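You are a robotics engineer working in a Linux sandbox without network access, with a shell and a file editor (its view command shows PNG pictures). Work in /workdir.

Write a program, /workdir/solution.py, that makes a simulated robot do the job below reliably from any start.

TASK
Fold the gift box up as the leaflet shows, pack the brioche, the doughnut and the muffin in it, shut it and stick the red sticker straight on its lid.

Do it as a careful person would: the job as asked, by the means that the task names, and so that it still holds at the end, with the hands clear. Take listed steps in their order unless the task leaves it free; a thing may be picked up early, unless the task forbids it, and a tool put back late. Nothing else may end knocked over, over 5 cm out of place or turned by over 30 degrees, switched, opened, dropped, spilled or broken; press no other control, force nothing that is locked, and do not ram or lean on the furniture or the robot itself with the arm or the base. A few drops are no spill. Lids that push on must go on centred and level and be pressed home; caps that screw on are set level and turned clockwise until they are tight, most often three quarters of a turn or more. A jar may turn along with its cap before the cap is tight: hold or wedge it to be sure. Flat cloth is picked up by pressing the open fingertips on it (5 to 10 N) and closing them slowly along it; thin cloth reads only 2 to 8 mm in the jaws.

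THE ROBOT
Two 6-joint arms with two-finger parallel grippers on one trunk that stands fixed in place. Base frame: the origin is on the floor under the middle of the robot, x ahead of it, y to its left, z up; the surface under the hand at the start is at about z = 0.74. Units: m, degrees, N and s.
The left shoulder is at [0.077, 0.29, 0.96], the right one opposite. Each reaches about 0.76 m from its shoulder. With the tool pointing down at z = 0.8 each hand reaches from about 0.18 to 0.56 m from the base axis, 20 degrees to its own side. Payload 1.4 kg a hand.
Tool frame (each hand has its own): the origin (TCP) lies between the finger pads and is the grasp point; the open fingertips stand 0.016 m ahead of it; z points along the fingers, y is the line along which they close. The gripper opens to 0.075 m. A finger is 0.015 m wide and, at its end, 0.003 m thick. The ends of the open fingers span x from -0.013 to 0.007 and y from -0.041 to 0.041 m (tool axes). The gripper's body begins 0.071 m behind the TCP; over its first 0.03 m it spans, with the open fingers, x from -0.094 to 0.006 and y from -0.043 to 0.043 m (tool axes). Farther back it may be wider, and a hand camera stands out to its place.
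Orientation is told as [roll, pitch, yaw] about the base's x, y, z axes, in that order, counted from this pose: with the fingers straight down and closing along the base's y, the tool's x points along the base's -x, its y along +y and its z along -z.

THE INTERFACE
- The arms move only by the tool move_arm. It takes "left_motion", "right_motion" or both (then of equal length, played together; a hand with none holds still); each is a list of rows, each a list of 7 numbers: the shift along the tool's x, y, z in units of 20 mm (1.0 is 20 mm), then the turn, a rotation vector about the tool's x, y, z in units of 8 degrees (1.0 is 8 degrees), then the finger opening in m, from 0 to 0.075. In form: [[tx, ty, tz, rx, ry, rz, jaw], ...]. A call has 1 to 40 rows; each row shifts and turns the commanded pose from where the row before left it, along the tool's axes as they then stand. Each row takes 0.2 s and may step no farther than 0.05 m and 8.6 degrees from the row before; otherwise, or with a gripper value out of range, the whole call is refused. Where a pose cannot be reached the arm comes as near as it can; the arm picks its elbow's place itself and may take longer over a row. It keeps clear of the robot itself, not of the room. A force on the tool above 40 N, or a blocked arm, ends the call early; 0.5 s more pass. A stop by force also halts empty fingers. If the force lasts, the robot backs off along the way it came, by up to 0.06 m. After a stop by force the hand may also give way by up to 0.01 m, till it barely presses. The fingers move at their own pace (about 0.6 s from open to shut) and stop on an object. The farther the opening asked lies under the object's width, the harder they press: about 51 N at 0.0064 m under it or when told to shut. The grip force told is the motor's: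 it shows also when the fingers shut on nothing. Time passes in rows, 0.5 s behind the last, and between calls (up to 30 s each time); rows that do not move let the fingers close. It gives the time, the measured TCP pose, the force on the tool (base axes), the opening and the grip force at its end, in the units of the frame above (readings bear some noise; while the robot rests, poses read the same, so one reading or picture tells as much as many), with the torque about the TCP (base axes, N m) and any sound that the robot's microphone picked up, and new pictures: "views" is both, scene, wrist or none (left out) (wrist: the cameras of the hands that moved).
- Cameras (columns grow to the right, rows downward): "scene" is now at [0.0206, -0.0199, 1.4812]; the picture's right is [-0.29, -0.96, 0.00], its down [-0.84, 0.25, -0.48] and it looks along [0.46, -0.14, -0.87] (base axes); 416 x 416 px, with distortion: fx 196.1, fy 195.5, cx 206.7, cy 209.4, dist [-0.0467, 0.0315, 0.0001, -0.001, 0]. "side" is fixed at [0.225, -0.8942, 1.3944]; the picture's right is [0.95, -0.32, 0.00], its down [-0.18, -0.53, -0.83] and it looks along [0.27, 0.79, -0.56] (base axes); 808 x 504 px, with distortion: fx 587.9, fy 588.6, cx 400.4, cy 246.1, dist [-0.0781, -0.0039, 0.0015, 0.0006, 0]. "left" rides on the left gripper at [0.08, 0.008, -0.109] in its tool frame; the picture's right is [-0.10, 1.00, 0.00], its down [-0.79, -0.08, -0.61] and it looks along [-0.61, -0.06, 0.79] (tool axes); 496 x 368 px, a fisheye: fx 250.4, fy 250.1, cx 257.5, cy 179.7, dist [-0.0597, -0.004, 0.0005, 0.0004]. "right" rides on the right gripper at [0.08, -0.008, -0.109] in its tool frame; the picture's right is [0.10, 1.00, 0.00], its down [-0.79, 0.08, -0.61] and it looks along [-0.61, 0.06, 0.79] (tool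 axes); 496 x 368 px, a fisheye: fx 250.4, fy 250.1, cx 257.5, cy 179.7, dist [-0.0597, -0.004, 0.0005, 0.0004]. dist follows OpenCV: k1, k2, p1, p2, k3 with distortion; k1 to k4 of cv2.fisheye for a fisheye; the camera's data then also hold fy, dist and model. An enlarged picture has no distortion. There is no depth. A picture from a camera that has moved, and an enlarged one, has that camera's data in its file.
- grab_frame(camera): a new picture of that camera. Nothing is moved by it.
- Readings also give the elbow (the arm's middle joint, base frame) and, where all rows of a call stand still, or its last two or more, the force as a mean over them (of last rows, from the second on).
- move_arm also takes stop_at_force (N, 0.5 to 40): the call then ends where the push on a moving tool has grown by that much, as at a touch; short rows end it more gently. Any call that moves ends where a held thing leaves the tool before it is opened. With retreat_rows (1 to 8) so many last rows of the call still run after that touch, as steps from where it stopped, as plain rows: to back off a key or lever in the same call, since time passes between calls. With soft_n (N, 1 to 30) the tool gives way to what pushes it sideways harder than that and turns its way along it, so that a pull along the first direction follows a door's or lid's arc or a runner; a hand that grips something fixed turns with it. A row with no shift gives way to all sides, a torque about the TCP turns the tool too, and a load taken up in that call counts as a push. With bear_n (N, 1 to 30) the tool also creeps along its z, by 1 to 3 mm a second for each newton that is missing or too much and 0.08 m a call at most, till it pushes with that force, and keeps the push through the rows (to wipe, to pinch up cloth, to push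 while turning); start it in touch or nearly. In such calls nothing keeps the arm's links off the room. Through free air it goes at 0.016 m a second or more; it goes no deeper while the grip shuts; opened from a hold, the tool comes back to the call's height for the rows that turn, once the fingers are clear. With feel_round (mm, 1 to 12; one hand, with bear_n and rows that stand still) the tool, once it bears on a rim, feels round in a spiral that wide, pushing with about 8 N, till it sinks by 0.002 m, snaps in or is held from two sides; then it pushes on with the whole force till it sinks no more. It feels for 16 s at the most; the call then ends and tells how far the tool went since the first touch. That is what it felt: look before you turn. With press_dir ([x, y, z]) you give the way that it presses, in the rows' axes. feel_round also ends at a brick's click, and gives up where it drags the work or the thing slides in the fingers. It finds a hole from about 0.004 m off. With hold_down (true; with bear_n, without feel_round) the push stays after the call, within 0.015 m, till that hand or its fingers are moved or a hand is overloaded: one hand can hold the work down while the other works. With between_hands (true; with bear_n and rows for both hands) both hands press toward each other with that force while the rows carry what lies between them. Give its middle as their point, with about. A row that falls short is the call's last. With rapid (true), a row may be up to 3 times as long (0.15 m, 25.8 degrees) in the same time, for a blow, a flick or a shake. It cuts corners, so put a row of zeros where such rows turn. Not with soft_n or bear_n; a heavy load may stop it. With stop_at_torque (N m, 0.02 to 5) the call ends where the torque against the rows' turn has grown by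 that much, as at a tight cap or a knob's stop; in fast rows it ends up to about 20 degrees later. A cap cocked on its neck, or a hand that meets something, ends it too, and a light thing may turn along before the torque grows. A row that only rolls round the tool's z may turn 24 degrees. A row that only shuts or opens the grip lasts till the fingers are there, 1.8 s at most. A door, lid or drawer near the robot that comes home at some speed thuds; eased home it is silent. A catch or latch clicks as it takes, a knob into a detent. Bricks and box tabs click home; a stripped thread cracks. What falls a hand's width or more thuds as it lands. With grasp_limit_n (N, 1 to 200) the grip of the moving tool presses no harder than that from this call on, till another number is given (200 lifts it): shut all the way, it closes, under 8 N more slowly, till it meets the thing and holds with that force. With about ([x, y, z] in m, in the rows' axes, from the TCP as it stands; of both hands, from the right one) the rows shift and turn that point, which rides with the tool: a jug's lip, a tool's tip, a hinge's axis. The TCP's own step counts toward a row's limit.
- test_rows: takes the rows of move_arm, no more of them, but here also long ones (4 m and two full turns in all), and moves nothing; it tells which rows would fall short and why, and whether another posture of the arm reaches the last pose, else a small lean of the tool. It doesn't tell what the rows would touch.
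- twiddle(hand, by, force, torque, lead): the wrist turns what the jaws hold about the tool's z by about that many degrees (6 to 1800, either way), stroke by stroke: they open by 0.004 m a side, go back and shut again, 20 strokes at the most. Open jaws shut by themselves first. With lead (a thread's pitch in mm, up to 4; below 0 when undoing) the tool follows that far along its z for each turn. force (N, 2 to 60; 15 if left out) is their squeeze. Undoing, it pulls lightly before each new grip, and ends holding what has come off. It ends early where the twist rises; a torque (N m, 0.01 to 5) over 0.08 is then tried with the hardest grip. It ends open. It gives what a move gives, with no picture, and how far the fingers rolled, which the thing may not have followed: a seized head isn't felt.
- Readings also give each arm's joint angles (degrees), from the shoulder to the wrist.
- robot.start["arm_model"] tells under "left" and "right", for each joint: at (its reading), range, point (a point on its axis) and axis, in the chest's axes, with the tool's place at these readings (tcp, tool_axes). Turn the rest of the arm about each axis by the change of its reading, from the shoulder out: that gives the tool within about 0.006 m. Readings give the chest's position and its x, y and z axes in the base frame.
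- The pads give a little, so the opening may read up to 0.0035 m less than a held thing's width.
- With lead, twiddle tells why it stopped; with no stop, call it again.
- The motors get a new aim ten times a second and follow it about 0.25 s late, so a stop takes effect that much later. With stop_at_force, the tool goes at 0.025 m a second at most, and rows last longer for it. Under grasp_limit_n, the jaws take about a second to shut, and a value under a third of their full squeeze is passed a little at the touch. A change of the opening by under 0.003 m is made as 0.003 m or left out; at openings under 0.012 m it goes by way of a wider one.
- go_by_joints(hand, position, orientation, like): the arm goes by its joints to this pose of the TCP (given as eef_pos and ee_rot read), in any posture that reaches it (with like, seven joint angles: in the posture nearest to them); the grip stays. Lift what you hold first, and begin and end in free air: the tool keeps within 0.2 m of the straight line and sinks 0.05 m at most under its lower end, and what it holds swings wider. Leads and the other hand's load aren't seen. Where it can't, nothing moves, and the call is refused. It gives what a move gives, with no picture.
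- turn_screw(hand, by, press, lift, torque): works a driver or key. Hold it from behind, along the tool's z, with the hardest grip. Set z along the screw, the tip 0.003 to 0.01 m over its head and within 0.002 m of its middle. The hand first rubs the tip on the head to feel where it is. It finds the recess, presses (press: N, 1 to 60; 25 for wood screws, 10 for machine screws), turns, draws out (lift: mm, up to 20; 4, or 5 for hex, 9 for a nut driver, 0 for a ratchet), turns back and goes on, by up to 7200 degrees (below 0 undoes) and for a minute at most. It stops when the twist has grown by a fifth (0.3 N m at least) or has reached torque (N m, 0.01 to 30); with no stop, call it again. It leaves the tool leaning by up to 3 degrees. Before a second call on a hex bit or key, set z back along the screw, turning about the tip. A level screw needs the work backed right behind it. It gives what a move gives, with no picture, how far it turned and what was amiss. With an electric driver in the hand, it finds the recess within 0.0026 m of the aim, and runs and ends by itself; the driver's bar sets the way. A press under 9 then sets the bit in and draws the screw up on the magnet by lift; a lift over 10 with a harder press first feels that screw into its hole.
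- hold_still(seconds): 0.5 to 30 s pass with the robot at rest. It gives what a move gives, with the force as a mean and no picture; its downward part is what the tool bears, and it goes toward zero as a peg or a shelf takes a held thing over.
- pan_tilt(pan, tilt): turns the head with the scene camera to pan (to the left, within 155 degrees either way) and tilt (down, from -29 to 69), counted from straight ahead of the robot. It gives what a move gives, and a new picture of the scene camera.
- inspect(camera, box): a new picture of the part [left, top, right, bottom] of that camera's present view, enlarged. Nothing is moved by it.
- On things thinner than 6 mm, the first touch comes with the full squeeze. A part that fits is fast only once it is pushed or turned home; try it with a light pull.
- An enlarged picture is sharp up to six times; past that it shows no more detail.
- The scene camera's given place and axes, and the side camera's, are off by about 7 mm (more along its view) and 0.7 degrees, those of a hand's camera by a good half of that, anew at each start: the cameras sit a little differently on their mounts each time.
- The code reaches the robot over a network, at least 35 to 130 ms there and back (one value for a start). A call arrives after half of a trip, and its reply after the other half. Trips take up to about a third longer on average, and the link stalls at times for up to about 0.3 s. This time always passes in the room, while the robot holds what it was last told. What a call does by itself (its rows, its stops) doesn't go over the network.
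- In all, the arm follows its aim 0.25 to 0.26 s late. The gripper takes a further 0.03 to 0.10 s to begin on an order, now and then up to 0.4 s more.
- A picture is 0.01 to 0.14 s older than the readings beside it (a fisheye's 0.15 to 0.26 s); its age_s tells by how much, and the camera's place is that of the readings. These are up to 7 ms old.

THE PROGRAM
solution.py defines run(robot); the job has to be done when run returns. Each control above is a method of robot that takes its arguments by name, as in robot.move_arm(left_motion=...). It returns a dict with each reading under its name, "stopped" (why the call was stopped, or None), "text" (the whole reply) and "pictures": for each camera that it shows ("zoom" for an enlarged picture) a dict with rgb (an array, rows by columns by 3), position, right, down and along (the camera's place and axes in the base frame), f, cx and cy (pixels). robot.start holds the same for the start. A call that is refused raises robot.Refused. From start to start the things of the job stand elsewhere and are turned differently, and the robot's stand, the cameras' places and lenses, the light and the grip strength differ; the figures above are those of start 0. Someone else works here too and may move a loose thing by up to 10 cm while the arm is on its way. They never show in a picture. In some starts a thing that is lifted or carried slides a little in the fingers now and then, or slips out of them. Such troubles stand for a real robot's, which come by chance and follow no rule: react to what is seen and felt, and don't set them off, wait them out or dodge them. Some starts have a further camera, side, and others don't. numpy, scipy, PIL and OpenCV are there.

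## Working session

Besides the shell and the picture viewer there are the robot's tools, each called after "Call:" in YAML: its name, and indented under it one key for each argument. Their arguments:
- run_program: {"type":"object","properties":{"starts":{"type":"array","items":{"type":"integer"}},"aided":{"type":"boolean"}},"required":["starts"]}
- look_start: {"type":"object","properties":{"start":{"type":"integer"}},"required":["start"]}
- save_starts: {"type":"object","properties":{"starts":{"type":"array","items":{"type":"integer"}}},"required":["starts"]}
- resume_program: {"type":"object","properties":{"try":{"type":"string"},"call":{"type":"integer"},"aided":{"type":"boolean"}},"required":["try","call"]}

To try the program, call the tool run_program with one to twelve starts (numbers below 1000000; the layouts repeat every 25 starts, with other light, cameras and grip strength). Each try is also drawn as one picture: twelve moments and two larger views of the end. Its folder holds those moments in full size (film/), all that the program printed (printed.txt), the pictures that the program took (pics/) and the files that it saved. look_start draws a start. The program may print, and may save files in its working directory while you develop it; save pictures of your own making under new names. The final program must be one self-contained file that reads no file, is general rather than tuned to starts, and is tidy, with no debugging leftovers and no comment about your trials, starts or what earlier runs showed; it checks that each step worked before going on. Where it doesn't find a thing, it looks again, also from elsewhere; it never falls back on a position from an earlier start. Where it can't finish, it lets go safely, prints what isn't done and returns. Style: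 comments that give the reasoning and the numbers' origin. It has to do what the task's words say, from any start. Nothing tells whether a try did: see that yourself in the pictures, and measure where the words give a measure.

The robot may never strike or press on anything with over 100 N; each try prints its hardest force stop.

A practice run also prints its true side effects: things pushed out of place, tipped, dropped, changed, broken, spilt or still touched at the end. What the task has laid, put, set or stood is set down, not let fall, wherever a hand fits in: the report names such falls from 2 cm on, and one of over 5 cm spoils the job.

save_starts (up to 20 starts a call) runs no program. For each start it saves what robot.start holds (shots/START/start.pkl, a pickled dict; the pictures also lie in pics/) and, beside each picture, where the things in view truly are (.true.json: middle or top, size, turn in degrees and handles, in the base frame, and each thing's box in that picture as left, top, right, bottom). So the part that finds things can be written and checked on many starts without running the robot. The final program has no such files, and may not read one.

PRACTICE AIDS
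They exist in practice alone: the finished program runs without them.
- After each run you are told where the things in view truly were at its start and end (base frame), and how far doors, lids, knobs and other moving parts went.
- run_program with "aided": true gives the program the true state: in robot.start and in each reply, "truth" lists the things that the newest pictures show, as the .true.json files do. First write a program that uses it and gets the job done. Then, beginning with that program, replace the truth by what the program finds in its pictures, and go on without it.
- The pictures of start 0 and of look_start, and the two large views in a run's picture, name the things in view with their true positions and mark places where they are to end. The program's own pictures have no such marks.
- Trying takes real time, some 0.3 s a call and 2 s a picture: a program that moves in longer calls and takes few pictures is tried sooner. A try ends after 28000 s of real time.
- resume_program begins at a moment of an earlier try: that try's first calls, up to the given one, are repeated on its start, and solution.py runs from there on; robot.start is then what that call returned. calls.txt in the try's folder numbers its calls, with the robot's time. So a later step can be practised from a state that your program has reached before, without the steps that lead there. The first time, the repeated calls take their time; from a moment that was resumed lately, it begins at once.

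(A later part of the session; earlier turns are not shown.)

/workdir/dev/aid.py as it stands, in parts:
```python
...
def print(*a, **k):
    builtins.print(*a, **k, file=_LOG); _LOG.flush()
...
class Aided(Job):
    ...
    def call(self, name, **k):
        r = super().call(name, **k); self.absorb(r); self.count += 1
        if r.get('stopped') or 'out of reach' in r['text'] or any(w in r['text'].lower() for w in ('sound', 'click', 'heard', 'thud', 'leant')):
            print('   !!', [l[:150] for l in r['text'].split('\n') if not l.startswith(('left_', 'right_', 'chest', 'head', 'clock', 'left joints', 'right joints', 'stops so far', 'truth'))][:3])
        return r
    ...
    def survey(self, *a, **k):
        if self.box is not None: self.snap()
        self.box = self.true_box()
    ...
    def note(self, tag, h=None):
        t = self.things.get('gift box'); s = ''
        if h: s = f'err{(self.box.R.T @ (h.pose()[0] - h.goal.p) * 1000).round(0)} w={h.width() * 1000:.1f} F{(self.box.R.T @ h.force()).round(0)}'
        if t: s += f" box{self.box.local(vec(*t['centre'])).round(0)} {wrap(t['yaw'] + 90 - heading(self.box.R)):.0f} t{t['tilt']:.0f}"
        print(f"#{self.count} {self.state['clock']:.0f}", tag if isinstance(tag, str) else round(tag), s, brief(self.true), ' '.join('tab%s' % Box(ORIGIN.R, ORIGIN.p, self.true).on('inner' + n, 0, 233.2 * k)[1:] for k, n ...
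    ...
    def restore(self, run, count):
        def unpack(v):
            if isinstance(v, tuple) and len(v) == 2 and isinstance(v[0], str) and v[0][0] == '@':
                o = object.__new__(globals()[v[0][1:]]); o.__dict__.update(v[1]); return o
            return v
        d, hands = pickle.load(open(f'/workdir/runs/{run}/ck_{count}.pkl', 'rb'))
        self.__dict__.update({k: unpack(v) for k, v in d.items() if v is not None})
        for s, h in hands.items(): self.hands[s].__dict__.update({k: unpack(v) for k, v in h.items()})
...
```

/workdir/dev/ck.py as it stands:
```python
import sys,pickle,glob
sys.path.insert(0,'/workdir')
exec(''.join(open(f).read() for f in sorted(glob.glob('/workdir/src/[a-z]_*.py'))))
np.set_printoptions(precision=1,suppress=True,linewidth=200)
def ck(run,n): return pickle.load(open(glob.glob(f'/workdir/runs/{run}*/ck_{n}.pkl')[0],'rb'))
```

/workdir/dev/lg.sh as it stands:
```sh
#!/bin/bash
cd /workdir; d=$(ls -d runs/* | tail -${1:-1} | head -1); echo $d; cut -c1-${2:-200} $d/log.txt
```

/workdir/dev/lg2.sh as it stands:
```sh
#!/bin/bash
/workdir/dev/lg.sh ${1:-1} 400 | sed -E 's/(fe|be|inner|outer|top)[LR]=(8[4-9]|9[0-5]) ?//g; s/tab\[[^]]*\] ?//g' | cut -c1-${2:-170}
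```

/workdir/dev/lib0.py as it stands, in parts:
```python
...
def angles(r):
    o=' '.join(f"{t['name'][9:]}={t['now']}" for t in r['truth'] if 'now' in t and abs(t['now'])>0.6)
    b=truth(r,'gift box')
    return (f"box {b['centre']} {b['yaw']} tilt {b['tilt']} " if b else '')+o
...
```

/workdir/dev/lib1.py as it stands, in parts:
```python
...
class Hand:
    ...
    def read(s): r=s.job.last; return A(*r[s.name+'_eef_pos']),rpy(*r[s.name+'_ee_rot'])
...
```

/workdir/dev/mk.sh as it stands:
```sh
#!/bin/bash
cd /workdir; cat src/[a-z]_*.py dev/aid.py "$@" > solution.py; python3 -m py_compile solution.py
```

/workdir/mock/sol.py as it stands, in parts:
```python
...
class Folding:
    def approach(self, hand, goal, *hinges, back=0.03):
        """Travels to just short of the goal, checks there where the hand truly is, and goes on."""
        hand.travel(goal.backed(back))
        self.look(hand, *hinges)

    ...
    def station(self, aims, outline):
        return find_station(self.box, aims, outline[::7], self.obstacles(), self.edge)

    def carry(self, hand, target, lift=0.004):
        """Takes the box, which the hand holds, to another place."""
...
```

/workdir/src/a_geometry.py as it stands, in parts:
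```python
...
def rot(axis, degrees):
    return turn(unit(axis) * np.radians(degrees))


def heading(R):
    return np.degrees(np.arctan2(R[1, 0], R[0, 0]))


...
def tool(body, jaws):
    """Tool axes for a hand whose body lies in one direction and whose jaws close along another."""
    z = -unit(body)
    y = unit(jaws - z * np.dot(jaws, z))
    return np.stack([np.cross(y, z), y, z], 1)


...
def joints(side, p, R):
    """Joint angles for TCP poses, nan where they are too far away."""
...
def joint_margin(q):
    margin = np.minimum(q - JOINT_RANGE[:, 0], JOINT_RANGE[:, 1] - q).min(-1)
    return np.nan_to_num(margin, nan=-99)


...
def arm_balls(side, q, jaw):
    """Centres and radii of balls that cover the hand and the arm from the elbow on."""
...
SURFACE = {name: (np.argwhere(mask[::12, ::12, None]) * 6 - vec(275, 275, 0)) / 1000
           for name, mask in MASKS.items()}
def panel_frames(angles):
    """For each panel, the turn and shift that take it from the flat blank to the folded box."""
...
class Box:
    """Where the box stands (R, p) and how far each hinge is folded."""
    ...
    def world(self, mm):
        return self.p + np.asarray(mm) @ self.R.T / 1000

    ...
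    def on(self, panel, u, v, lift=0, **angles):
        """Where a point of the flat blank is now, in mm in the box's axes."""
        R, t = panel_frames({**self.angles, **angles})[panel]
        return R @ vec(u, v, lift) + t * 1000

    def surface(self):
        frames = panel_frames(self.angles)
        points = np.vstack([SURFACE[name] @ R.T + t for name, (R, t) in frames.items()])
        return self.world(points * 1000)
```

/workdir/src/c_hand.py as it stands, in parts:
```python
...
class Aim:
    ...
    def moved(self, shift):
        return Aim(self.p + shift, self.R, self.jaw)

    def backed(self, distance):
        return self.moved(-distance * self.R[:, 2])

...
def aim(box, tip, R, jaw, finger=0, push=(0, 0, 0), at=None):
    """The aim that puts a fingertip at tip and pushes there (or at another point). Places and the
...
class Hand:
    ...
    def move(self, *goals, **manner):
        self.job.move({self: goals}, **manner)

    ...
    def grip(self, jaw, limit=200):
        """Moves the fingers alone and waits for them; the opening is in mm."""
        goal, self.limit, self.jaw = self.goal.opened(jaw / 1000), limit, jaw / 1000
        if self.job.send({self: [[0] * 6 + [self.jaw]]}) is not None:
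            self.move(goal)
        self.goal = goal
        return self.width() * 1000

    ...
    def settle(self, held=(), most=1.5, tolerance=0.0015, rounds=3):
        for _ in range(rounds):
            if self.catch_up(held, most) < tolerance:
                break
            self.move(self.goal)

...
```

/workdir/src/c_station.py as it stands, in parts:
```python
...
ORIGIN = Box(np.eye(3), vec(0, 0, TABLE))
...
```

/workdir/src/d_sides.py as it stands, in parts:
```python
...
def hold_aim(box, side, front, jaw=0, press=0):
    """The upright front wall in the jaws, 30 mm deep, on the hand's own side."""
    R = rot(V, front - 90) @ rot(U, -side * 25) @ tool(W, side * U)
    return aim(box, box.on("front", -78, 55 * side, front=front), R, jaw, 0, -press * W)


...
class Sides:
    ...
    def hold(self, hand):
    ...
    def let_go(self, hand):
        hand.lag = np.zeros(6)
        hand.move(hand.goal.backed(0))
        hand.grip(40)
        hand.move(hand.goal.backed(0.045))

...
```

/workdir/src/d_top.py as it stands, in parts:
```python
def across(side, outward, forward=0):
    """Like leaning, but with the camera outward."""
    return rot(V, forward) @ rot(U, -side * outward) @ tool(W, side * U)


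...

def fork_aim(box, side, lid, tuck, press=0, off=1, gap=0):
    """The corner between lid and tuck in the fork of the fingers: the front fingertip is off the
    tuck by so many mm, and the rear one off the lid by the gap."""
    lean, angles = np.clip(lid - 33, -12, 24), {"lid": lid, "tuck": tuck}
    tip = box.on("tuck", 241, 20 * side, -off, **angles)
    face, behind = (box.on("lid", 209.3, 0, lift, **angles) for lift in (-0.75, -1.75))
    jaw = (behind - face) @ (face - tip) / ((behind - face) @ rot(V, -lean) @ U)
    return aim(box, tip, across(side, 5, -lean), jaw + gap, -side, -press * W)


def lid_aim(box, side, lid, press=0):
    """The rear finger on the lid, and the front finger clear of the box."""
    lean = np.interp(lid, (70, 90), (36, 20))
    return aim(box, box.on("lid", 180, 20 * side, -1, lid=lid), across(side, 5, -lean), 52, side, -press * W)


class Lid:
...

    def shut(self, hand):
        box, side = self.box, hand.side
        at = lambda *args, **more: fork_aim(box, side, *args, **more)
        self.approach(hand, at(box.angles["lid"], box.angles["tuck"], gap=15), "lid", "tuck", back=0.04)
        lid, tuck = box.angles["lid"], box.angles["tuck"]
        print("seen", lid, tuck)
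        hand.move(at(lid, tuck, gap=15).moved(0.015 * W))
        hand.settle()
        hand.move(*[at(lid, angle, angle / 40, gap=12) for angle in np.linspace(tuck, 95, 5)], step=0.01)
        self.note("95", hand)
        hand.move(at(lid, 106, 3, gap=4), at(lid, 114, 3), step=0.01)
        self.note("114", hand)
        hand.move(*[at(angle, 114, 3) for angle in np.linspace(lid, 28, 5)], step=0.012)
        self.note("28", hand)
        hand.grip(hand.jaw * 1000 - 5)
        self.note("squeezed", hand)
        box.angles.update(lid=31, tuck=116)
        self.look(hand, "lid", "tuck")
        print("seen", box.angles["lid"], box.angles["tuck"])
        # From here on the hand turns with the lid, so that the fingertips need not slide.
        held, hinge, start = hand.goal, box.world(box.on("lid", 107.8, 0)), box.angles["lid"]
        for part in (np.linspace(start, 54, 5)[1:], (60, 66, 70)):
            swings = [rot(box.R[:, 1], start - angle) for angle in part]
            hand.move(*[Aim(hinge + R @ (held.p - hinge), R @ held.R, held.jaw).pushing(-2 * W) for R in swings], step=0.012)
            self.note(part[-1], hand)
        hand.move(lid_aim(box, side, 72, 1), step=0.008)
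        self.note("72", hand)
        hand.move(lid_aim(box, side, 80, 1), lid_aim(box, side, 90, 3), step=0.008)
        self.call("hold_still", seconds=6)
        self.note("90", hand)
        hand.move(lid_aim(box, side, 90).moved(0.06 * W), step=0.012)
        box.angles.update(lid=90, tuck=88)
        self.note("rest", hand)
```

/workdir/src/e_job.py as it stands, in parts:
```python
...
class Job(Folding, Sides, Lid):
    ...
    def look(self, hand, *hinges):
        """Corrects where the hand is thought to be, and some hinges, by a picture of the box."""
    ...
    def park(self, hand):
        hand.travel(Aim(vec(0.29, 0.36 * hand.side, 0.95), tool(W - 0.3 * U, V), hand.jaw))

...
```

```bash
cd /workdir; ls runs/047_start18 runs/047_start18/*/ | head -80; cat runs/047_start18/log.txt | tail -50; ls start0 start0/pics
```

```text
runs/047_start18:
calls.txt
ck_483.pkl
ck_484.pkl
ck_485.pkl
ck_486.pkl
ck_488.pkl
ck_489.pkl
ck_490.pkl
ck_492.pkl
ck_493.pkl
ck_496.pkl
film
film.png
log.txt
pics
printed.txt
rec.pkl
solution.py

runs/047_start18/film/:
00_640s.png
01_640s.png
02_674s.png
03_674s.png
04_674s.png
05_710s.png
06_710s.png
07_749s.png
08_749s.png
09_749s.png
10_771s.png
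11_771s.png

runs/047_start18/pics/:
533_zoom.json
533_zoom.png
535_right.json
535_right.png
543_right.json
543_right.png
551_zoom.json
551_zoom.png
552_zoom.json
552_zoom.png
seen 0.5294763446182575 45.14888978747954
#483 748 95 err[-2. -0.  3.] w=46.4 F[-0. -0.  3.] box[0. 0. 1.] 0 t0 front=89 back=90 lid=8 tuck=79 feL=90 beL=90 innerL=92 outerL=90 topL=88 wingL=95 feR=90 beR=90 innerR=94 outerR=90 topR=85 wingR=96 tab[111.3   0.2] tab[-110.4    0.5]
#484 750 114 err[-4. -1.  5.] w=31.2 F[-1.  1.  5.] box[0. 0. 1.] 0 t0 front=89 back=90 lid=8 tuck=98 feL=90 beL=90 innerL=92 outerL=90 topL=88 wingL=95 feR=90 beR=90 innerR=94 outerR=90 topR=85 wingR=96 tab[111.3   0.2] tab[-110.4    0.5]
#485 751 28 err[-7. -0.  1.] w=34.2 F[0. 1. 4.] box[0. 0. 1.] 0 t0 front=89 back=91 lid=35 tuck=99 feL=90 beL=90 innerL=92 outerL=90 topL=88 wingL=95 feR=90 beR=90 innerR=94 outerR=90 topR=85 wingR=96 tab[111.3   0.2] tab[-110.4    0.5]
#486 752 squeezed err[-4.  0. -0.] w=29.6 F[-1.  0.  3.] box[6. 0. 1.] 0 t0 front=89 back=91 lid=36 tuck=102 feL=90 beL=90 innerL=92 outerL=90 topL=88 wingL=95 feR=90 beR=90 innerR=94 outerR=90 topR=85 wingR=96 tab[111.3   0.2] tab[-110.4    0.5]
seen 40.00152825586344 105.31014492104886
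#488 754 54 err[-6.  0.  0.] w=29.2 F[1. 2. 2.] box[6. 0. 1.] 0 t0 front=89 back=91 lid=46 tuck=92 feL=90 beL=90 innerL=92 outerL=90 topL=88 wingL=95 feR=90 beR=90 innerR=94 outerR=90 topR=85 wingR=96 tab[111.3   0.2] tab[-110.3    0.5]
#489 755 70 err[-5. -1. -1.] w=31.8 F[-1.  1.  2.] box[15.  1.  1.] 3 t0 front=89 back=91 lid=63 tuck=74 feL=90 beL=90 innerL=92 outerL=90 topL=88 wingL=95 feR=90 beR=90 innerR=94 outerR=90 topR=85 wingR=96 tab[111.3   0.2] tab[-110.3    0.5]
#490 757 72 err[-0. -0.  2.] w=52.0 F[ 0. -0.  1.] box[15.  1.  1.] 3 t0 front=89 back=91 lid=69 tuck=70 feL=90 beL=90 innerL=92 outerL=90 topL=88 wingL=95 feR=90 beR=90 innerR=94 outerR=90 topR=85 wingR=96 tab[111.3   0.2] tab[-110.3    0.5]
#492 764 90 err[-2. -1. -0.] w=52.0 F[ 0. -1.  1.] box[15.  1.  1.] 3 t0 front=90 back=91 lid=86 tuck=55 feL=90 beL=90 innerL=92 outerL=90 topL=88 wingL=95 feR=90 beR=90 innerR=94 outerR=90 topR=85 wingR=96 tab[111.3   0.2] tab[-110.3    0.5]
#493 766 rest err[-1. -1. -3.] w=52.0 F[-1.  1. -1.] box[14.  1.  1.] 2 t0 front=90 back=91 lid=52 tuck=55 feL=90 beL=90 innerL=92 outerL=90 topL=88 wingL=95 feR=90 beR=90 innerR=94 outerR=90 topR=85 wingR=96 tab[111.3   0.2] tab[-110.3    0.5]
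#496 770 end  box[0. 0. 1.] 0 t0 front=90 back=91 lid=52 tuck=55 feL=90 beL=90 innerL=92 outerL=90 topL=88 wingL=95 feR=90 beR=90 innerR=94 outerR=90 topR=85 wingR=96 tab[111.3   0.2] tab[-110.3    0.5]
start0:
pics

start0/pics:
000_left.json
000_left.png
000_right.json
000_right.png
000_scene.json
000_scene.png
000_side.json
000_side.png
```

```bash
cd /workdir; ls pics | head -50; ls runs/003_start0/pics | head -50; ls runs/045_start18/pics; cat runs/045_start18/log.txt | cut -c1-130
```

```text
000_left.json
000_left.png
000_right.json
000_right.png
000_scene.json
000_scene.png
000_side.json
000_side.png
001_zoom.json
001_zoom.png
002_zoom.json
002_zoom.png
003_zoom.json
003_zoom.png
004_zoom.json
004_zoom.png
005_zoom.json
005_zoom.png
006_zoom.json
006_zoom.png
007_left.json
007_left.png
007_right.json
007_right.png
007_scene.json
007_scene.png
008_scene.json
008_scene.png
009_zoom.json
009_zoom.png
010_zoom.json
010_zoom.png
553_zoom.json
553_zoom.png
555_right.json
555_right.png
567_zoom.json
567_zoom.png
568_zoom.json
568_zoom.png
#501 775 0 err[-2. -1. -5.] w=21.6 F[1. 1. 1.] box[0. 0. 1.] 0 t0 front=89 back=90 tuck=124 feL=90 beL=90 innerL=92 outerL=90 topL
#502 777 30 err[ 3. -0. -3.] w=19.0 F[1. 1. 4.] box[-4.  0.  1.] -1 t0 front=89 back=91 lid=26 tuck=133 feL=90 beL=90 innerL=92 ou
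#503 779 50 err[-1.  0. -5.] w=19.0 F[1. 1. 1.] box[-4.  0.  1.] -1 t0 front=89 back=91 lid=52 tuck=131 feL=90 beL=90 innerL=92 ou
#504 780 66 err[-1.  0. -2.] w=19.0 F[1. 1. 2.] box[-5.  1.  1.] -1 t0 front=89 back=91 lid=66 tuck=130 feL=90 beL=90 innerL=92 ou
#505 781 74 err[-1.  1. -1.] w=19.6 F[0. 1. 3.] box[-5.  1.  1.] -1 t0 front=89 back=91 lid=74 tuck=127 feL=90 beL=90 innerL=92 ou
#506 783 89 err[-0.  0. -0.] w=39.8 F[1. 1. 2.] box[-8.  0.  1.] -1 t0 front=89 back=91 lid=89 tuck=102 feL=90 beL=90 innerL=92 ou
#507 784 pressed err[-3.  0. -2.] w=40.0 F[-0. -1.  5.] box[-9. -0.  1.] -2 t0 front=89 back=91 lid=92 tuck=102 feL=90 beL=90 inne
#508 785 pressed err[-3. -1. -3.] w=40.2 F[ 1. -0. 12.] box[-9. -0.  1.] -2 t0 front=89 back=91 lid=92 tuck=102 feL=90 beL=90 inne
#509 787 rest err[-3. -2. -5.] w=39.8 F[ 0.  0. -0.] box[-15.  -8.   1.] -2 t0 front=89 back=91 lid=53 tuck=103 feL=90 beL=90 inne
#512 792 end  box[-15.  -8.   1.] -2 t0 front=89 back=91 lid=53 tuck=103 feL=90 beL=90 innerL=92 outerL=90 topL=88 wingL=96 feR=90
```

View /workdir/runs/047_start18/pics/551_zoom.png

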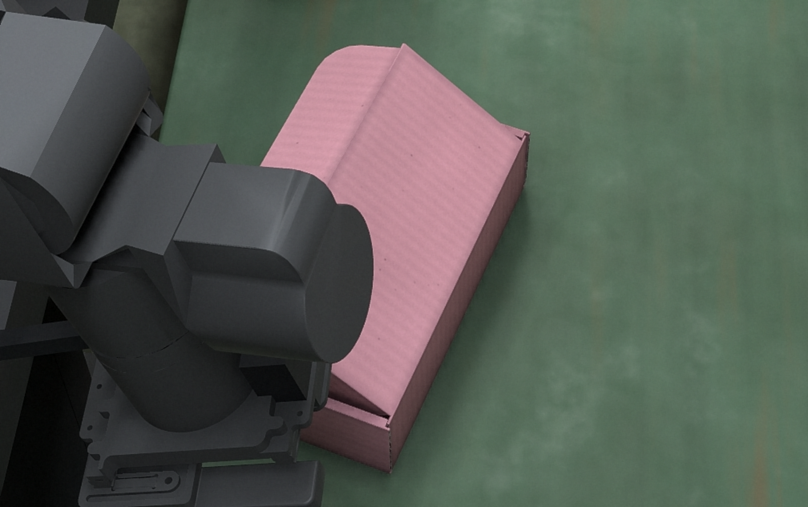

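```bash
cd /workdir; cat > dev/t1.py <<'EOF'
exec(open('/workdir/dev/ck.py').read())
d,h=ck('046',478)
b=d['box'][1]; box=Box(b['R'],b['p'],b['angles']); print(box.p*1000,heading(box.R),{k:round(v) for k,v in box.angles.items()})
print({k:v for k,v in d['things'].items() if k in('gift box lid','gift box tuck flap','gift box','red sticker')})
def gap(s,a,t,c):
    A=arm_balls(s,joints(s,a.p,a.R),a.jaw);B=arm_balls(t,joints(t,c.p,c.R),c.jaw)
    return (np.linalg.norm(A[0][:,None]-B[0],axis=-1)-A[1][:,None]-B[1]).min()*1000
def boxgap(s,a,lid,tuck):
    bb=Box(box.R,box.p,{**box.angles,'lid':lid,'tuck':tuck}); A=arm_balls(s,joints(s,a.p,a.R),a.jaw)
    fr=panel_frames(bb.angles); P=bb.world(np.vstack([SURFACE[n]@fr[n][0].T+fr[n][1] for n in('lid','tuck')])*1000)
    return (cKDTree(P).query(A[0])[0]-A[1]).min()*1000
for name,f in (('across',across),('leaning',leaning),('jawsv',lambda s,o,fw:rot(V,fw)@rot(U,-s*o)@tool(W,V))):
  for out in (20,35,50):
    for fw in (0,10,20):
      st=aim(box,(60,0 if name!='jawsv' else 25,40),f(1,out,fw),0 if name!='jawsv' else 70)
      q=joints(1,st.p,st.R)
      if joint_margin(q)<0: continue
      r=[]
      for pn,pf in (('a',across),('l',leaning)):
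        for po in (5,25):
          g=[]
          for lid,t,lean in ((40,100,7),(66,108,24)):
            tip=box.on('tuck',243,0,-1,lid=lid,tuck=t); pa=aim(box,tip,pf(-1,po,-lean),40,1 if pn=='a' else -1)
            g.append((gap(1,st,-1,pa),joint_margin(joints(-1,pa.p,pa.R))))
          g=np.array(g).min(0); r.append(f'{pn}{po}: {g[0]:.0f}/{g[1]:.0f}')
      print(name,out,fw,'margin %.0f'%joint_margin(q),'lidgap',[round(boxgap(1,st,l,90)) for l in (0,20,35,50)],*r)
EOF
python3 dev/t1.py
```

```text
[ 350. -111.  740.] -19.999999999999996 {'front': 89, 'back': 90, 'lid': 1, 'tuck': 45, 'front_ear_left': 90, 'back_ear_left': 90, 'outer_left': 90, 'top_left': 88, 'inner_left': 92, 'wing_left': 95, 'front_ear_right': 90, 'back_ear_right': 90, 'outer_right': 90, 'top_right': 85, 'inner_right': 94, 'wing_right': 96}
{'gift box': {'name': 'gift box', 'centre': [0.35, -0.111, 0.741], 'size': [0.231, 0.104, 0.002], 'yaw': -110.0, 'tilt': 0, 'foot_top_z': [0.74, 0.742]}, 'red sticker': {'name': 'red sticker', 'centre': [0.473, -0.453, 0.815], 'size': [0.06, 0.07, 0.0], 'yaw': -110.0, 'tilt': 0, 'foot_top_z': [0.815, 0.816]}, 'gift box lid': {'name': 'gift box lid', 'centre': [0.398, -0.129, 0.848], 'moves': 'turns', 'axis': [-0.35, -0.94, 0.0], 'pivot': [0.399, -0.129, 0.797], 'now': 1.1, 'shut_open': [90.0, 0.0]}, 'gift box tuck flap': {'name': 'gift box tuck flap', 'centre': [0.381, -0.122, 0.916], 'handles': [[0.369, -0.118, 0.928]], 'moves': 'turns', 'axis': [-0.35, -0.94, 0.0], 'pivot': [0.397, -0.128, 0.899], 'now': 44.9, 'shut_open': [90.0, 0.0]}}
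across 35 0 margin 30 lidgap [-16, -12, -2, -2] a5: -62/43 a25: -2/31 l5: -6/-32 l25: 6/-19
across 50 0 margin 42 lidgap [-25, -16, -3, -1] a5: -19/43 a25: 4/31 l5: 7/-32 l25: 27/-19
across 50 10 margin 23 lidgap [-17, -3, 1, 1] a5: -11/43 a25: 23/31 l5: 17/-32 l25: 43/-19
leaning 20 0 margin 6 lidgap [-26, -15, -3, -1] a5: -29/43 a25: 21/31 l5: 7/-32 l25: 21/-19
leaning 35 0 margin 7 lidgap [-22, -15, -13, -12] a5: 11/43 a25: 26/31 l5: 26/-32 l25: 40/-19
leaning 35 10 margin 8 lidgap [-13, -11, -10, -9] a5: 18/43 a25: 53/31 l5: 33/-32 l25: 57/-19
leaning 50 0 margin 7 lidgap [-12, -15, -11, -15] a5: 22/43 a25: 26/31 l5: 49/-32 l25: 62/-19
leaning 50 10 margin 7 lidgap [-10, -12, -14, -11] a5: 38/43 a25: 52/31 l5: 54/-32 l25: 64/-19
leaning 50 20 margin 7 lidgap [-16, -14, -11, -6] a5: 42/43 a25: 66/31 l5: 60/-32 l25: 66/-19
jawsv 35 0 margin 10 lidgap [-9, -7, 1, 5] a5: -9/43 a25: 28/31 l5: 30/-32 l25: 50/-19
jawsv 50 0 margin 24 lidgap [0, 6, 4, 5] a5: 24/43 a25: 57/31 l5: 55/-32 l25: 57/-19
```

```bash
cd /workdir; python3 - <<'EOF'
import re
s=open('src/d_top.py').read()
a=s.index('def fork_aim'); b=s.index('def lid_aim')
s=s[:a]+'''def backstop_aim(box, side, off=0, force=0):
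    """The flat side of the shut fingers behind the back wall; the hand lies out past the lid."""
    R = rot(W, -side * 6) @ rot(U, -side * 52) @ tool(W, V)
    return aim(box, (58.5 + off, -8 * side, 34), R, 0, 0, -force * U)


def tucking_aim(box, side, lid, tuck, force=0, off=1):
    """The front fingertip on the outside of the tuck flap, the rear one just off the lid."""
    tip, onward = (box.on("tuck", 245, 0, lift, lid=lid, tuck=tuck) for lift in (-off, 1 - off))
    return aim(box, tip, across(side, 15, -np.clip(lid + tuck - 70, 0, 34)), 46, -side, force * (onward - tip))


'''+s[b:]
s=s.replace('''across(side, 5, -lean), 52, side, -press * W)''','''across(side, 15, -lean), 58, side, -press * W)''').replace('box.on("lid", 180, 20 * side, -1, lid=lid)','box.on("lid", 176, 0, -1, lid=lid)')
a=s.index('    def shut(self')
s=s[:a]+'''    def shut(self, hand):
        box, side, other = self.box, hand.side, self.hands[-hand.side]
        at = lambda *args, **more: tucking_aim(box, side, *args, **more)
        stop = lambda *args: backstop_aim(box, -side, *args)
        other.jaw = 0
        self.approach(other, stop(14), back=0.03)
        other.move(stop(10), stop(3), step=0.015)
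        other.settle()
        self.note("backstop", other)
        self.approach(hand, at(box.angles["lid"], box.angles["tuck"], off=10), "lid", "tuck", back=0.035)
        lid, tuck = box.angles["lid"], box.angles["tuck"]
        print("seen", lid, tuck)
        hand.move(at(lid, tuck, off=8))
        hand.settle()
        hand.move(*[at(angle, tuck + 5, 0.5) for angle in np.linspace(lid, 44, 6)], step=0.015)
        other.move(stop(0))
        hand.settle()
        self.note("44", hand)
        angles = np.linspace(tuck + 5, 112, 7)[1:]
        self.move({hand: [at(46, angle, angle / 32) for angle in angles], other: [stop(0, (angle - 50) / 30) for angle in angles]}, step=0.01)
        self.note("112", hand)
        self.note("", other)
        other.settle()
        hand.settle(most=4)
        self.note("112", hand)
        self.note("", other)
        box.angles.update(lid=46, tuck=112)
        self.look(hand, "lid", "tuck")
        print("seen", box.angles["lid"], box.angles["tuck"])
        hand.move(at(54, 112, 3.5), at(61, 112, 3.5), step=0.01)
        self.note("61", hand)
        hand.move(at(68, 110, 3.5), step=0.01)
        self.note("68", hand)
        hand.lag, other.lag = np.zeros(6), np.zeros(6)
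        self.move({hand: [lid_aim(box, side, 70, 1)], other: [stop(2)]}, step=0.008)
        self.note("70", hand)
        hand.move(lid_aim(box, side, 80, 2), lid_aim(box, side, 90, 6), step=0.008)
        self.call("hold_still", seconds=6)
        self.note("90", hand)
        hand.move(lid_aim(box, side, 90).moved(0.06 * W), step=0.012)
        box.angles.update(lid=90, tuck=88)
        other.move(stop(15), stop(15).backed(0.05))
        self.note("rest", hand)
'''
open('src/d_top.py','w').write(s)
EOF
cat > dev/t1.py <<'EOF'
exec(open('/workdir/dev/ck.py').read())
d,h=ck('046',478)
b=d['box'][1]; box=Box(b['R'],b['p'],b['angles'])
def gap(s,a,t,c):
    A=arm_balls(s,joints(s,a.p,a.R),a.jaw);B=arm_balls(t,joints(t,c.p,c.R),c.jaw)
    return (np.linalg.norm(A[0][:,None]-B[0],axis=-1)-A[1][:,None]-B[1]).min()*1000
st=backstop_aim(box,1); print(joints(1,st.p,st.R))
for o,bk in((14,.03),(0,0)):
  a=backstop_aim(box,1,o).backed(bk); A=arm_balls(1,joints(1,a.p,a.R),0); print(((cKDTree(box.surface()).query(A[0])[0]-A[1])*1000).round(0))
for a in [tucking_aim(box,-1,l,t) for l,t in((0,45),(20,50),(44,50),(46,80),(46,112),(68,110))]+[lid_aim(box,-1,l) for l in(70,90)]+[lid_aim(box,-1,90).moved(.06*W)]:
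    print(round(gap(1,st,-1,a)),joints(-1,a.p,a.R))
print(h[1]['goal'][1]['p'],h[-1]['goal'][1]['p'])
EOF
python3 dev/t1.py; cat > dev/e25.py <<'EOF'
def experiment(j, L, R):
    j.restore('046_start18', 478)
    j.shut(R); j.park(R); j.park(L); j.side(); j.survey(); j.call('hold_still', seconds=20); j.note('end')
EOF
dev/mk.sh dev/e25.py
```

```text
[36.4  nan  nan  nan 39.2 16.7]Traceback (most recent call last):
  File "/workdir/dev/t1.py", line 9, in <module>
    a=backstop_aim(box,1,o).backed(bk); A=arm_balls(1,joints(1,a.p,a.R),0); print(((cKDTree(box.surface()).query(A[0])[0]-A[1])*1000).round(0))
                                                                                    ~~~~~~~~~~~~~~~~~~~~~~~~~~~~^^^^^^
  File "scipy/spatial/_ckdtree.pyx", line 794, in scipy.spatial._ckdtree.cKDTree.query
ValueError: 'x' must be finite, check for nan or inf values
```

```bash
cd /workdir; cat > dev/t1.py <<'EOF'
exec(open('/workdir/dev/ck.py').read())
d,h=ck('046',478)
b=d['box'][1]; box=Box(b['R'],b['p'],b['angles'])
for side in (1,-1):
 for out in (40,50,60,68):
  for yaw in (0,3,6):
    r=[]
    for v in (-8,10,25):
      R = rot(W, -side * yaw) @ rot(U, -side * out) @ tool(W, V)
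      a=aim(box,(58.5+10,v*side,34),R,0); q=joints(side,a.p,a.R); m=joint_margin(q)
      g=-99
      if m>-50:
        a=aim(box,(58.5,v*side,34),R,0);A=arm_balls(side,joints(side,a.p,a.R),0); c=(cKDTree(box.surface()).query(A[0])[0]-A[1])*1000; g=c[16:].min()
      r.append(f'{m:.0f}/{g:.0f}')
    print(side,out,yaw,r)
EOF
python3 dev/t1.py
```

```text
1 40 0 ['-99/-99', '2/-7', '6/-5']
1 40 3 ['-99/-99', '-99/-99', '-99/-99']
1 40 6 ['-99/-99', '-99/-99', '-99/-99']
1 50 0 ['13/-7', '16/-3', '17/-1']
1 50 3 ['-99/-99', '-1/-3', '2/3']
1 50 6 ['-99/-99', '-99/-99', '-99/-99']
1 60 0 ['23/-7', '23/-1', '24/-0']
1 60 3 ['9/-7', '10/3', '10/3']
1 60 6 ['-99/-99', '-99/-99', '-99/-99']
1 68 0 ['24/-2', '23/-1', '22/0']
1 68 3 ['16/2', '16/4', '14/4']
1 68 6 ['-99/-99', '-99/-99', '-99/-99']
-1 40 0 ['53/-3', '52/-7', '52/-6']
-1 40 3 ['52/-8', '51/-8', '51/-5']
-1 40 6 ['51/-12', '51/-12', '50/-4']
-1 50 0 ['44/-7', '43/-3', '42/-1']
-1 50 3 ['42/-9', '41/-3', '41/3']
-1 50 6 ['41/-14', '40/-2', '40/6']
-1 60 0 ['34/-7', '33/-1', '32/-1']
-1 60 3 ['33/-7', '32/3', '31/3']
-1 60 6 ['31/-6', '30/7', '30/7']
-1 68 0 ['27/-1', '25/-1', '24/-1']
-1 68 3 ['25/1', '24/4', '23/4']
-1 68 6 ['24/2', '22/8', '22/8']
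```

```bash
cd /workdir; python3 - <<'EOF'
s=open('src/d_top.py').read()
s=s.replace('''R = rot(W, -side * 6) @ rot(U, -side * 52) @ tool(W, V)
    return aim(box, (58.5 + off, -8 * side, 34)''','''R = rot(W, -side * 3) @ rot(U, -side * 62) @ tool(W, V)
    return aim(box, (58.5 + off, 6 * side, 36)''').replace('box.on("tuck", 245, 0, lift,','box.on("tuck", 245, -12 * side, lift,').replace('box.on("lid", 176, 0, -1, lid=lid)','box.on("lid", 176, -12 * side, -1, lid=lid)')
open('src/d_top.py','w').write(s)
EOF
cat > dev/t1.py <<'EOF'
exec(open('/workdir/dev/ck.py').read())
d,h=ck('046',478)
b=d['box'][1]; box=Box(b['R'],b['p'],b['angles'])
def gap(s,a,t,c):
    A=arm_balls(s,joints(s,a.p,a.R),a.jaw);B=arm_balls(t,joints(t,c.p,c.R),c.jaw)
    return (np.linalg.norm(A[0][:,None]-B[0],axis=-1)-A[1][:,None]-B[1]).min()*1000
st=backstop_aim(box,1); print(joints(1,st.p,st.R))
for o,bk in((14,.03),(0,0)):
  a=backstop_aim(box,1,o).backed(bk); A=arm_balls(1,joints(1,a.p,a.R),0); print(((cKDTree(box.surface()).query(A[0])[0]-A[1])*1000).round(0),(A[0][:,2]-A[1]).min(),joints(1,a.p,a.R))
for a in [tucking_aim(box,-1,l,t) for l,t in((0,45),(20,50),(44,50),(46,80),(46,112),(68,110))]+[lid_aim(box,-1,l) for l in(70,90)]+[lid_aim(box,-1,90).moved(.06*W)]:
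    print(round(gap(1,st,-1,a)),joints(-1,a.p,a.R))
print(h[1]['goal'][1]['p'],h[-1]['goal'][1]['p'])
EOF
python3 dev/t1.py; cat > dev/e25.py <<'EOF'
def experiment(j, L, R):
    j.restore('046_start18', 478)
    j.park(R); L.grip(0)
    j.shut(R); j.park(R); j.park(L); j.side(); j.survey(); j.call('hold_still', seconds=20); j.note('end')
EOF
dev/mk.sh dev/e25.py
```

```text
[33.2 77.8 45.4 38.4 29.6 20.9]
[ 17.  17.  19.  19.  21.  21.  20.  20.  45.  46.  70.  70.  94.  95.  21.  21.  20.  23.  29.  53.  55.  59.  87.  88.  91.  50.  63.  80.  37.  40.  34.  98. 123.  71.  79.  71.  77. 101. 135.
 176.] 0.7856656095117893 [30.1 84.4 28.  54.5 28.8 14.8]
[  2.   2.   3.   4.   5.   5.   4.   4.  30.  30.  54.  55.  79.  79.   6.   5.   4.   4.   4.  37.  38.  38.  71.  71.  72.  26.  35.  50.   9.  15.  20.  69.  95.  39.  43.  44.  64.  97. 138.
 183.] 0.7715814626282116 [33.2 77.8 45.4 38.4 29.6 20.9]
73 [ 27.8  22.1  86.3  60.4  80.  -41.2]
63 [ 32.9  16.3  98.4  53.2  81.  -36.1]
70 [ 50.9   5.2 123.4  28.6 106.7 -25.7]
76 [ 55.9   7.  130.4  17.1 117.4 -25.1]
72 [ 53.1   9.4 131.3  12.5 116.2 -27.9]
54 [ 54.8  14.8 134.9   4.3 116.9 -26.2]
53 [ 57.6  16.5 136.4   1.5 119.9 -24.2]
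39 [ 50.6  17.1 131.9   9.7 103.  -24.5]
71 [ 50.6   8.3 126.   24.4 103.  -24.5]
[0.3 0.4 0.9] [ 0.3 -0.4  0.9]
```

Call:
resume_program:
  try: "046_start18"
  call: 478
  aided: true

```text
start 18: the program ran to its end; ended at 742 s after 2 calls; force stops 0; side effects: none; picture: runs/048_start18/film.png
truly, at the start (base frame, m): gift box middle [0.347, -0.084, 0.741], turned -59.0 degrees; brioche middle [0.295, 0.195, 0.757]; gift box inside top [0.35, -0.082, 0.742], turned -59.0 degrees; doughnut middle [0.386, 0.196, 0.758]; muffin middle [0.475, 0.192, 0.758]; red sticker middle [0.473, -0.453, 0.815], turned -110.0 degrees; gift box left back ear middle [0.343, 0.073, 0.741], turned to 0.0 degrees (shut 90.0, open 0.0); gift box left inner wall middle [0.241, 0.09, 0.741], turned to 0.0 degrees (shut 90.0, open 0.0); gift box left wall top middle [0.256, 0.065, 0.741], turned to 0.0 degrees (shut 90.0, open 0.0); cocoa bun packet middle [0.355, -0.74, 0.819], turned -90.0 degrees; gift box left outer wall middle [0.272, 0.039, 0.741], turned to 0.0 degrees (shut 90.0, open 0.0); gift box left lid wing middle [0.417, 0.108, 0.741], turned to 0.0 degrees (shut 90.0, open 0.0); label feeder middle [0.518, -0.469, 0.777], turned -110.0 degrees; sugared bun packet middle [0.445, -0.74, 0.819], turned -85.0 degrees; gift box left front ear middle [0.209, -0.009, 0.741], turned to -0.0 degrees (shut 90.0, open 0.0); gift box back wall middle [0.415, -0.043, 0.741], turned to -0.0 degrees (shut 90.0, open 0.0)
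truly, at the end (base frame, m): gift box middle [0.35, -0.111, 0.741], turned -110.0 degrees; brioche middle [0.326, -0.169, 0.759]; gift box inside top [0.354, -0.112, 0.742], turned -110.0 degrees; doughnut middle [0.351, -0.11, 0.76]; muffin middle [0.37, -0.056, 0.76]; red sticker middle [0.473, -0.453, 0.815], turned -110.0 degrees; gift box right lid wing middle [0.342, -0.22, 0.849], turned to 95.6 degrees (shut 90.0, open 0.0); gift box right wall top middle [0.311, -0.218, 0.797], turned to 85.3 degrees (shut 90.0, open 0.0); gift box right outer wall middle [0.31, -0.22, 0.769], turned to 89.5 degrees (shut 90.0, open 0.0); gift box right inner wall middle [0.312, -0.215, 0.77], turned to 94.0 degrees (shut 90.0, open 0.0); gift box tuck flap middle [0.381, -0.122, 0.916], turned to 44.9 degrees (shut 90.0, open 0.0); gift box lid middle [0.398, -0.129, 0.848], turned to 1.1 degrees (shut 90.0, open 0.0); label feeder middle [0.518, -0.469, 0.777], turned -110.0 degrees; gift box back wall middle [0.399, -0.129, 0.769], turned to 89.9 degrees (shut 90.0, open 0.0); gift box front wall middle [0.301, -0.093, 0.769], turned to 89.4 degrees (shut 90.0, open 0.0); gift box left lid wing middle [0.416, -0.023, 0.849], turned to 95.2 degrees (shut 90.0, open 0.0)
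truly, parts that move: gift box left back ear turns from 90 (shut) to 0 (open) degrees: 0 at the start, 0 to 0 on the way, 0 at the end; gift box left inner wall turns from 90 (shut) to 0 (open) degrees: 0 at the start, 0 to 0 on the way, 0 at the end; gift box left wall top turns from 90 (shut) to 0 (open) degrees: 0 at the start, 0 to 0 on the way, 0 at the end; gift box left outer wall turns from 90 (shut) to 0 (open) degrees: 0 at the start, 0 to 0 on the way, 0 at the end; gift box left lid wing turns from 90 (shut) to 0 (open) degrees: 0 at the start, 0 to 95.2 on the way, 95.2 at the end; gift box left front ear turns from 90 (shut) to 0 (open) degrees: -0 at the start, -0 to -0 on the way, -0 at the end; gift box back wall turns from 90 (shut) to 0 (open) degrees: -0 at the start, -0 to 89.9 on the way, 89.9 at the end; gift box right lid wing turns from 90 (shut) to 0 (open) degrees: 95.6 at the start, 95.6 to 95.6 on the way, 95.6 at the end
```

```bash
cd /workdir; dev/lg2.sh
```

```text
runs/048_start18
    ~~~~~~~~~~~~^^^^^^^^^^^^^^^^^^^^^
  File "solution.py", line 554, in rows_to
    for pose in between(*self.command, *self.command_for(goal), step, degrees):
                                        ~~~~~~~~~~~~~~~~^^^^^^
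  File "solution.py", line 545, in command_for
    q = self.joints_for(goal)
  File "solution.py", line 541, in joints_for
    raise Trouble(f"the {self.name} hand cannot reach")
<run_path>.Trouble: the left hand cannot reach

#480 742 X  box[0. 0. 1.] 0 t0 front=89 back=90 tuck=45 wingL=95 wingR=96 
```

```bash
cd /workdir; cat > dev/t1.py <<'EOF'
exec(open('/workdir/dev/ck.py').read())
d,h=ck('046',478)
b=d['box'][1]; box=Box(b['R'],b['p'],b['angles'])
def gap(s,a,t,c):
    A=arm_balls(s,joints(s,a.p,a.R),a.jaw);B=arm_balls(t,joints(t,c.p,c.R),c.jaw)
    return (np.linalg.norm(A[0][:,None]-B[0],axis=-1)-A[1][:,None]-B[1]).min()*1000
S=1
st=backstop_aim(box,-S); print(joints(-S,st.p,st.R))
for a in [tucking_aim(box,S,0,45,off=10).backed(.035)]+[tucking_aim(box,S,l,t) for l,t in((0,45),(20,50),(44,50),(46,80),(46,112),(68,110))]+[lid_aim(box,S,l) for l in(70,90)]+[lid_aim(box,S,90).moved(.06*W)]:
    print(round(gap(-S,st,S,a)),joints(S,a.p,a.R))
EOF
python3 dev/t1.py
```

```text
[ -0.6  42.2 126.5 -16.6  32.1  32. ]Traceback (most recent call last):
  File "/workdir/dev/t1.py", line 10, in <module>
    print(round(gap(-S,st,S,a)),joints(S,a.p,a.R))
          ~~~~~^^^^^^^^^^^^^^^^
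ValueError: cannot convert float NaN to integer
```

```bash
cd /workdir; cat > dev/e25.py <<'EOF'
def experiment(j, L, R):
    j.restore('046_start18', 478)
    up = Box(ORIGIN.R, ORIGIN.p, j.box.angles)
    aims = [(-1, tucking_aim(up, -1, 0, 45, off=10).backed(.035)), (-1, tucking_aim(up, -1, 68, 110, 3.5)), (1, backstop_aim(up, 1, 14).backed(.03)), (1, backstop_aim(up, 1)), (-1, hold_aim(up, -1, 87))]
    ob = j.obstacles
    j.obstacles = lambda: np.array([p for p in ob() if np.linalg.norm(p[:2] - j.box.p[:2]) > .12])
    t, cost = j.station(aims, (up.surface() - ORIGIN.p) * 1000); print(cost)
    j.hold(R); j.carry(R, t); j.let_go(R); j.park(R); j.survey(); L.grip(0); j.note('moved')
    j.shut(R); j.park(R); j.park(L); j.side(); j.survey(); j.call('hold_still', seconds=20); j.note('end')
EOF
dev/mk.sh dev/e25.py
```

```text
(no output)
```

Call:
resume_program:
  try: "046_start18"
  call: 478
  aided: true

```text
start 18: the program crashed; ended at 750 s after 7 calls; force stops 0; side effects: gift box front is still touched; picture: runs/049_start18/film.png
truly, at the start (base frame, m): gift box middle [0.347, -0.084, 0.741], turned -59.0 degrees; brioche middle [0.295, 0.195, 0.757]; gift box inside top [0.35, -0.082, 0.742], turned -59.0 degrees; doughnut middle [0.386, 0.196, 0.758]; muffin middle [0.475, 0.192, 0.758]; red sticker middle [0.473, -0.453, 0.815], turned -110.0 degrees; gift box left back ear middle [0.343, 0.073, 0.741], turned to 0.0 degrees (shut 90.0, open 0.0); gift box left inner wall middle [0.241, 0.09, 0.741], turned to 0.0 degrees (shut 90.0, open 0.0); gift box left wall top middle [0.256, 0.065, 0.741], turned to 0.0 degrees (shut 90.0, open 0.0); cocoa bun packet middle [0.355, -0.74, 0.819], turned -90.0 degrees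; gift box left outer wall middle [0.272, 0.039, 0.741], turned to 0.0 degrees (shut 90.0, open 0.0); gift box left lid wing middle [0.417, 0.108, 0.741], turned to 0.0 degrees (shut 90.0, open 0.0); label feeder middle [0.518, -0.469, 0.777], turned -110.0 degrees; sugared bun packet middle [0.445, -0.74, 0.819], turned -85.0 degrees; gift box left front ear middle [0.209, -0.009, 0.741], turned to -0.0 degrees (shut 90.0, open 0.0); gift box back wall middle [0.415, -0.043, 0.741], turned to -0.0 degrees (shut 90.0, open 0.0)
truly, at the end (base frame, m): gift box middle [0.351, -0.111, 0.743], turned -110.0 degrees; brioche middle [0.326, -0.169, 0.761]; gift box inside top [0.354, -0.112, 0.744], turned -110.0 degrees; doughnut middle [0.351, -0.11, 0.762]; muffin middle [0.37, -0.056, 0.762]; red sticker middle [0.473, -0.453, 0.815], turned -110.0 degrees; gift box front wall middle [0.301, -0.092, 0.769], turned to 89.2 degrees (shut 90.0, open 0.0); gift box right inner wall middle [0.311, -0.215, 0.772], turned to 94.0 degrees (shut 90.0, open 0.0); gift box right wall top middle [0.309, -0.217, 0.799], turned to 85.3 degrees (shut 90.0, open 0.0); gift box right outer wall middle [0.309, -0.219, 0.771], turned to 89.5 degrees (shut 90.0, open 0.0); gift box right lid wing middle [0.339, -0.219, 0.852], turned to 95.6 degrees (shut 90.0, open 0.0); gift box back wall middle [0.398, -0.129, 0.773], turned to 89.9 degrees (shut 90.0, open 0.0); gift box lid middle [0.395, -0.128, 0.852], turned to 1.0 degrees (shut 90.0, open 0.0); gift box tuck flap middle [0.375, -0.12, 0.919], turned to 44.9 degrees (shut 90.0, open 0.0); gift box left inner wall middle [0.389, -0.006, 0.772], turned to 92.0 degrees (shut 90.0, open 0.0); gift box left wall top middle [0.388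, -0.004, 0.799], turned to 88.2 degrees (shut 90.0, open 0.0)
truly, parts that move: gift box left back ear turns from 90 (shut) to 0 (open) degrees: 0 at the start, 0 to 0 on the way, 0 at the end; gift box left inner wall turns from 90 (shut) to 0 (open) degrees: 0 at the start, 0 to 92 on the way, 92 at the end; gift box left wall top turns from 90 (shut) to 0 (open) degrees: 0 at the start, 0 to 88.2 on the way, 88.2 at the end; gift box left outer wall turns from 90 (shut) to 0 (open) degrees: 0 at the start, 0 to 0 on the way, 0 at the end; gift box left lid wing turns from 90 (shut) to 0 (open) degrees: 0 at the start, 0 to 95.2 on the way, 95.2 at the end; gift box left front ear turns from 90 (shut) to 0 (open) degrees: -0 at the start, -0 to 89.5 on the way, 89.5 at the end; gift box back wall turns from 90 (shut) to 0 (open) degrees: -0 at the start, -0 to 89.9 on the way, 89.9 at the end; gift box right lid wing turns from 90 (shut) to 0 (open) degrees: 95.6 at the start, 95.6 to 95.6 on the way, 95.6 at the end
.grip(0); j.note('moved')
    ~~~~~~^^^
  File "solution.py", line 964, in hold
    self.note("holding", hand)
    ~~~~~~~~~^^^^^^^^^^^^^^^^^
  File "solution.py", line 1423, in note
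    print(f"#{self.count} {self.state['clock']:.0f}", tag if isinstance(tag, str) else round(tag), s, brief(self.true), ' '.join('tab%s' % Box(ORIGIN.R, ORIGIN.p, self.true).on('inner' + n, 0, 233.2 * k)[1:] for k, n in SIDE_NAME.items() if self.true.get('inner' + n, 0) > 70)); self.check(None)
                                                                                                                                                                                                                                                                                       ~~~~~~~~~~^^^^^^
  File "solution.py", line 1443, in check
    pickle.dump((d, hands), open(f'ck_{self.count}.pkl', 'wb')); tag is None or print('CHECKPOINT', self.count, tag)
    ~~~~~~~~~~~^^^^^^^^^^^^^^^^^^^^^^^^^^^^^^^^^^^^^^^^^^^^^^^^
AttributeError: Can't get local object 'experiment.<locals>.<lambda>'

During handling of the above exception, another exception occurred:

Traceback (most recent call last):
  File "solution.py", line 1460, in run
    except Exception: print(traceback.format_exc()[-450:]); j.note('X')
                                                            ~~~~~~^^^^^
  File "solution.py", line 1423, in note
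    print(f"#{self.count} {self.state['clock']:.0f}", tag if isinstance(tag, str) else round(tag), s, brief(self.true), ' '.join('tab%s' % Box(ORIGIN.R, ORIGIN.p, self.true).on('inner' + n, 0, 233.2 * k)[1:] for k, n in SIDE_NAME.items() if self.true.get('inner' + n, 0) > 70)); self.check(None)
                                                                                                                                                                                                                                                                                       ~~~~~~~~~~^^^^^^
  File "solution.py", line 1443, in check
    pickle.dump((d, hands), open(f'ck_{self.count}.pkl', 'wb')); tag is None or print('CHECKPOINT', self.count, tag)
    ~~~~~~~~~~~^^^^^^^^^^^^^^^^^^^^^^^^^^^^^^^^^^^^^^^^^^^^^^^^
AttributeError: Can't get local object 'experiment.<locals>.<lambda>'
```

```bash
cd /workdir; dev/lg2.sh
```

```text
runs/049_start18
4.259365204370256
#485 750 holding err[ 1.  0. -1.] w=1.2 F[ 0. -1. -0.] box[1. 0. 3.] 0 t2 front=89 back=90 tuck=45 wingL=95 wingR=96 
                                                                                                                                            ~~~~~~~~~~^^^^^^
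  File "solution.py", line 1443, in check
    pickle.dump((d, hands), open(f'ck_{self.count}.pkl', 'wb')); tag is None or print('CHECKPOINT', self.count, tag)
    ~~~~~~~~~~~^^^^^^^^^^^^^^^^^^^^^^^^^^^^^^^^^^^^^^^^^^^^^^^^
AttributeError: Can't get local object 'experiment.<locals>.<lambda>'

#485 750 X  box[1. 0. 3.] 0 t2 front=89 back=90 tuck=45 wingL=95 wingR=96 
```

```bash
cd /workdir; python3 - <<'EOF'
s=open('dev/e25.py').read()
s=s.replace("print(cost)\n","print(cost); del j.obstacles\n")
open('dev/e25.py','w').write(s)
EOF
dev/mk.sh dev/e25.py
```

```text
(no output)
```

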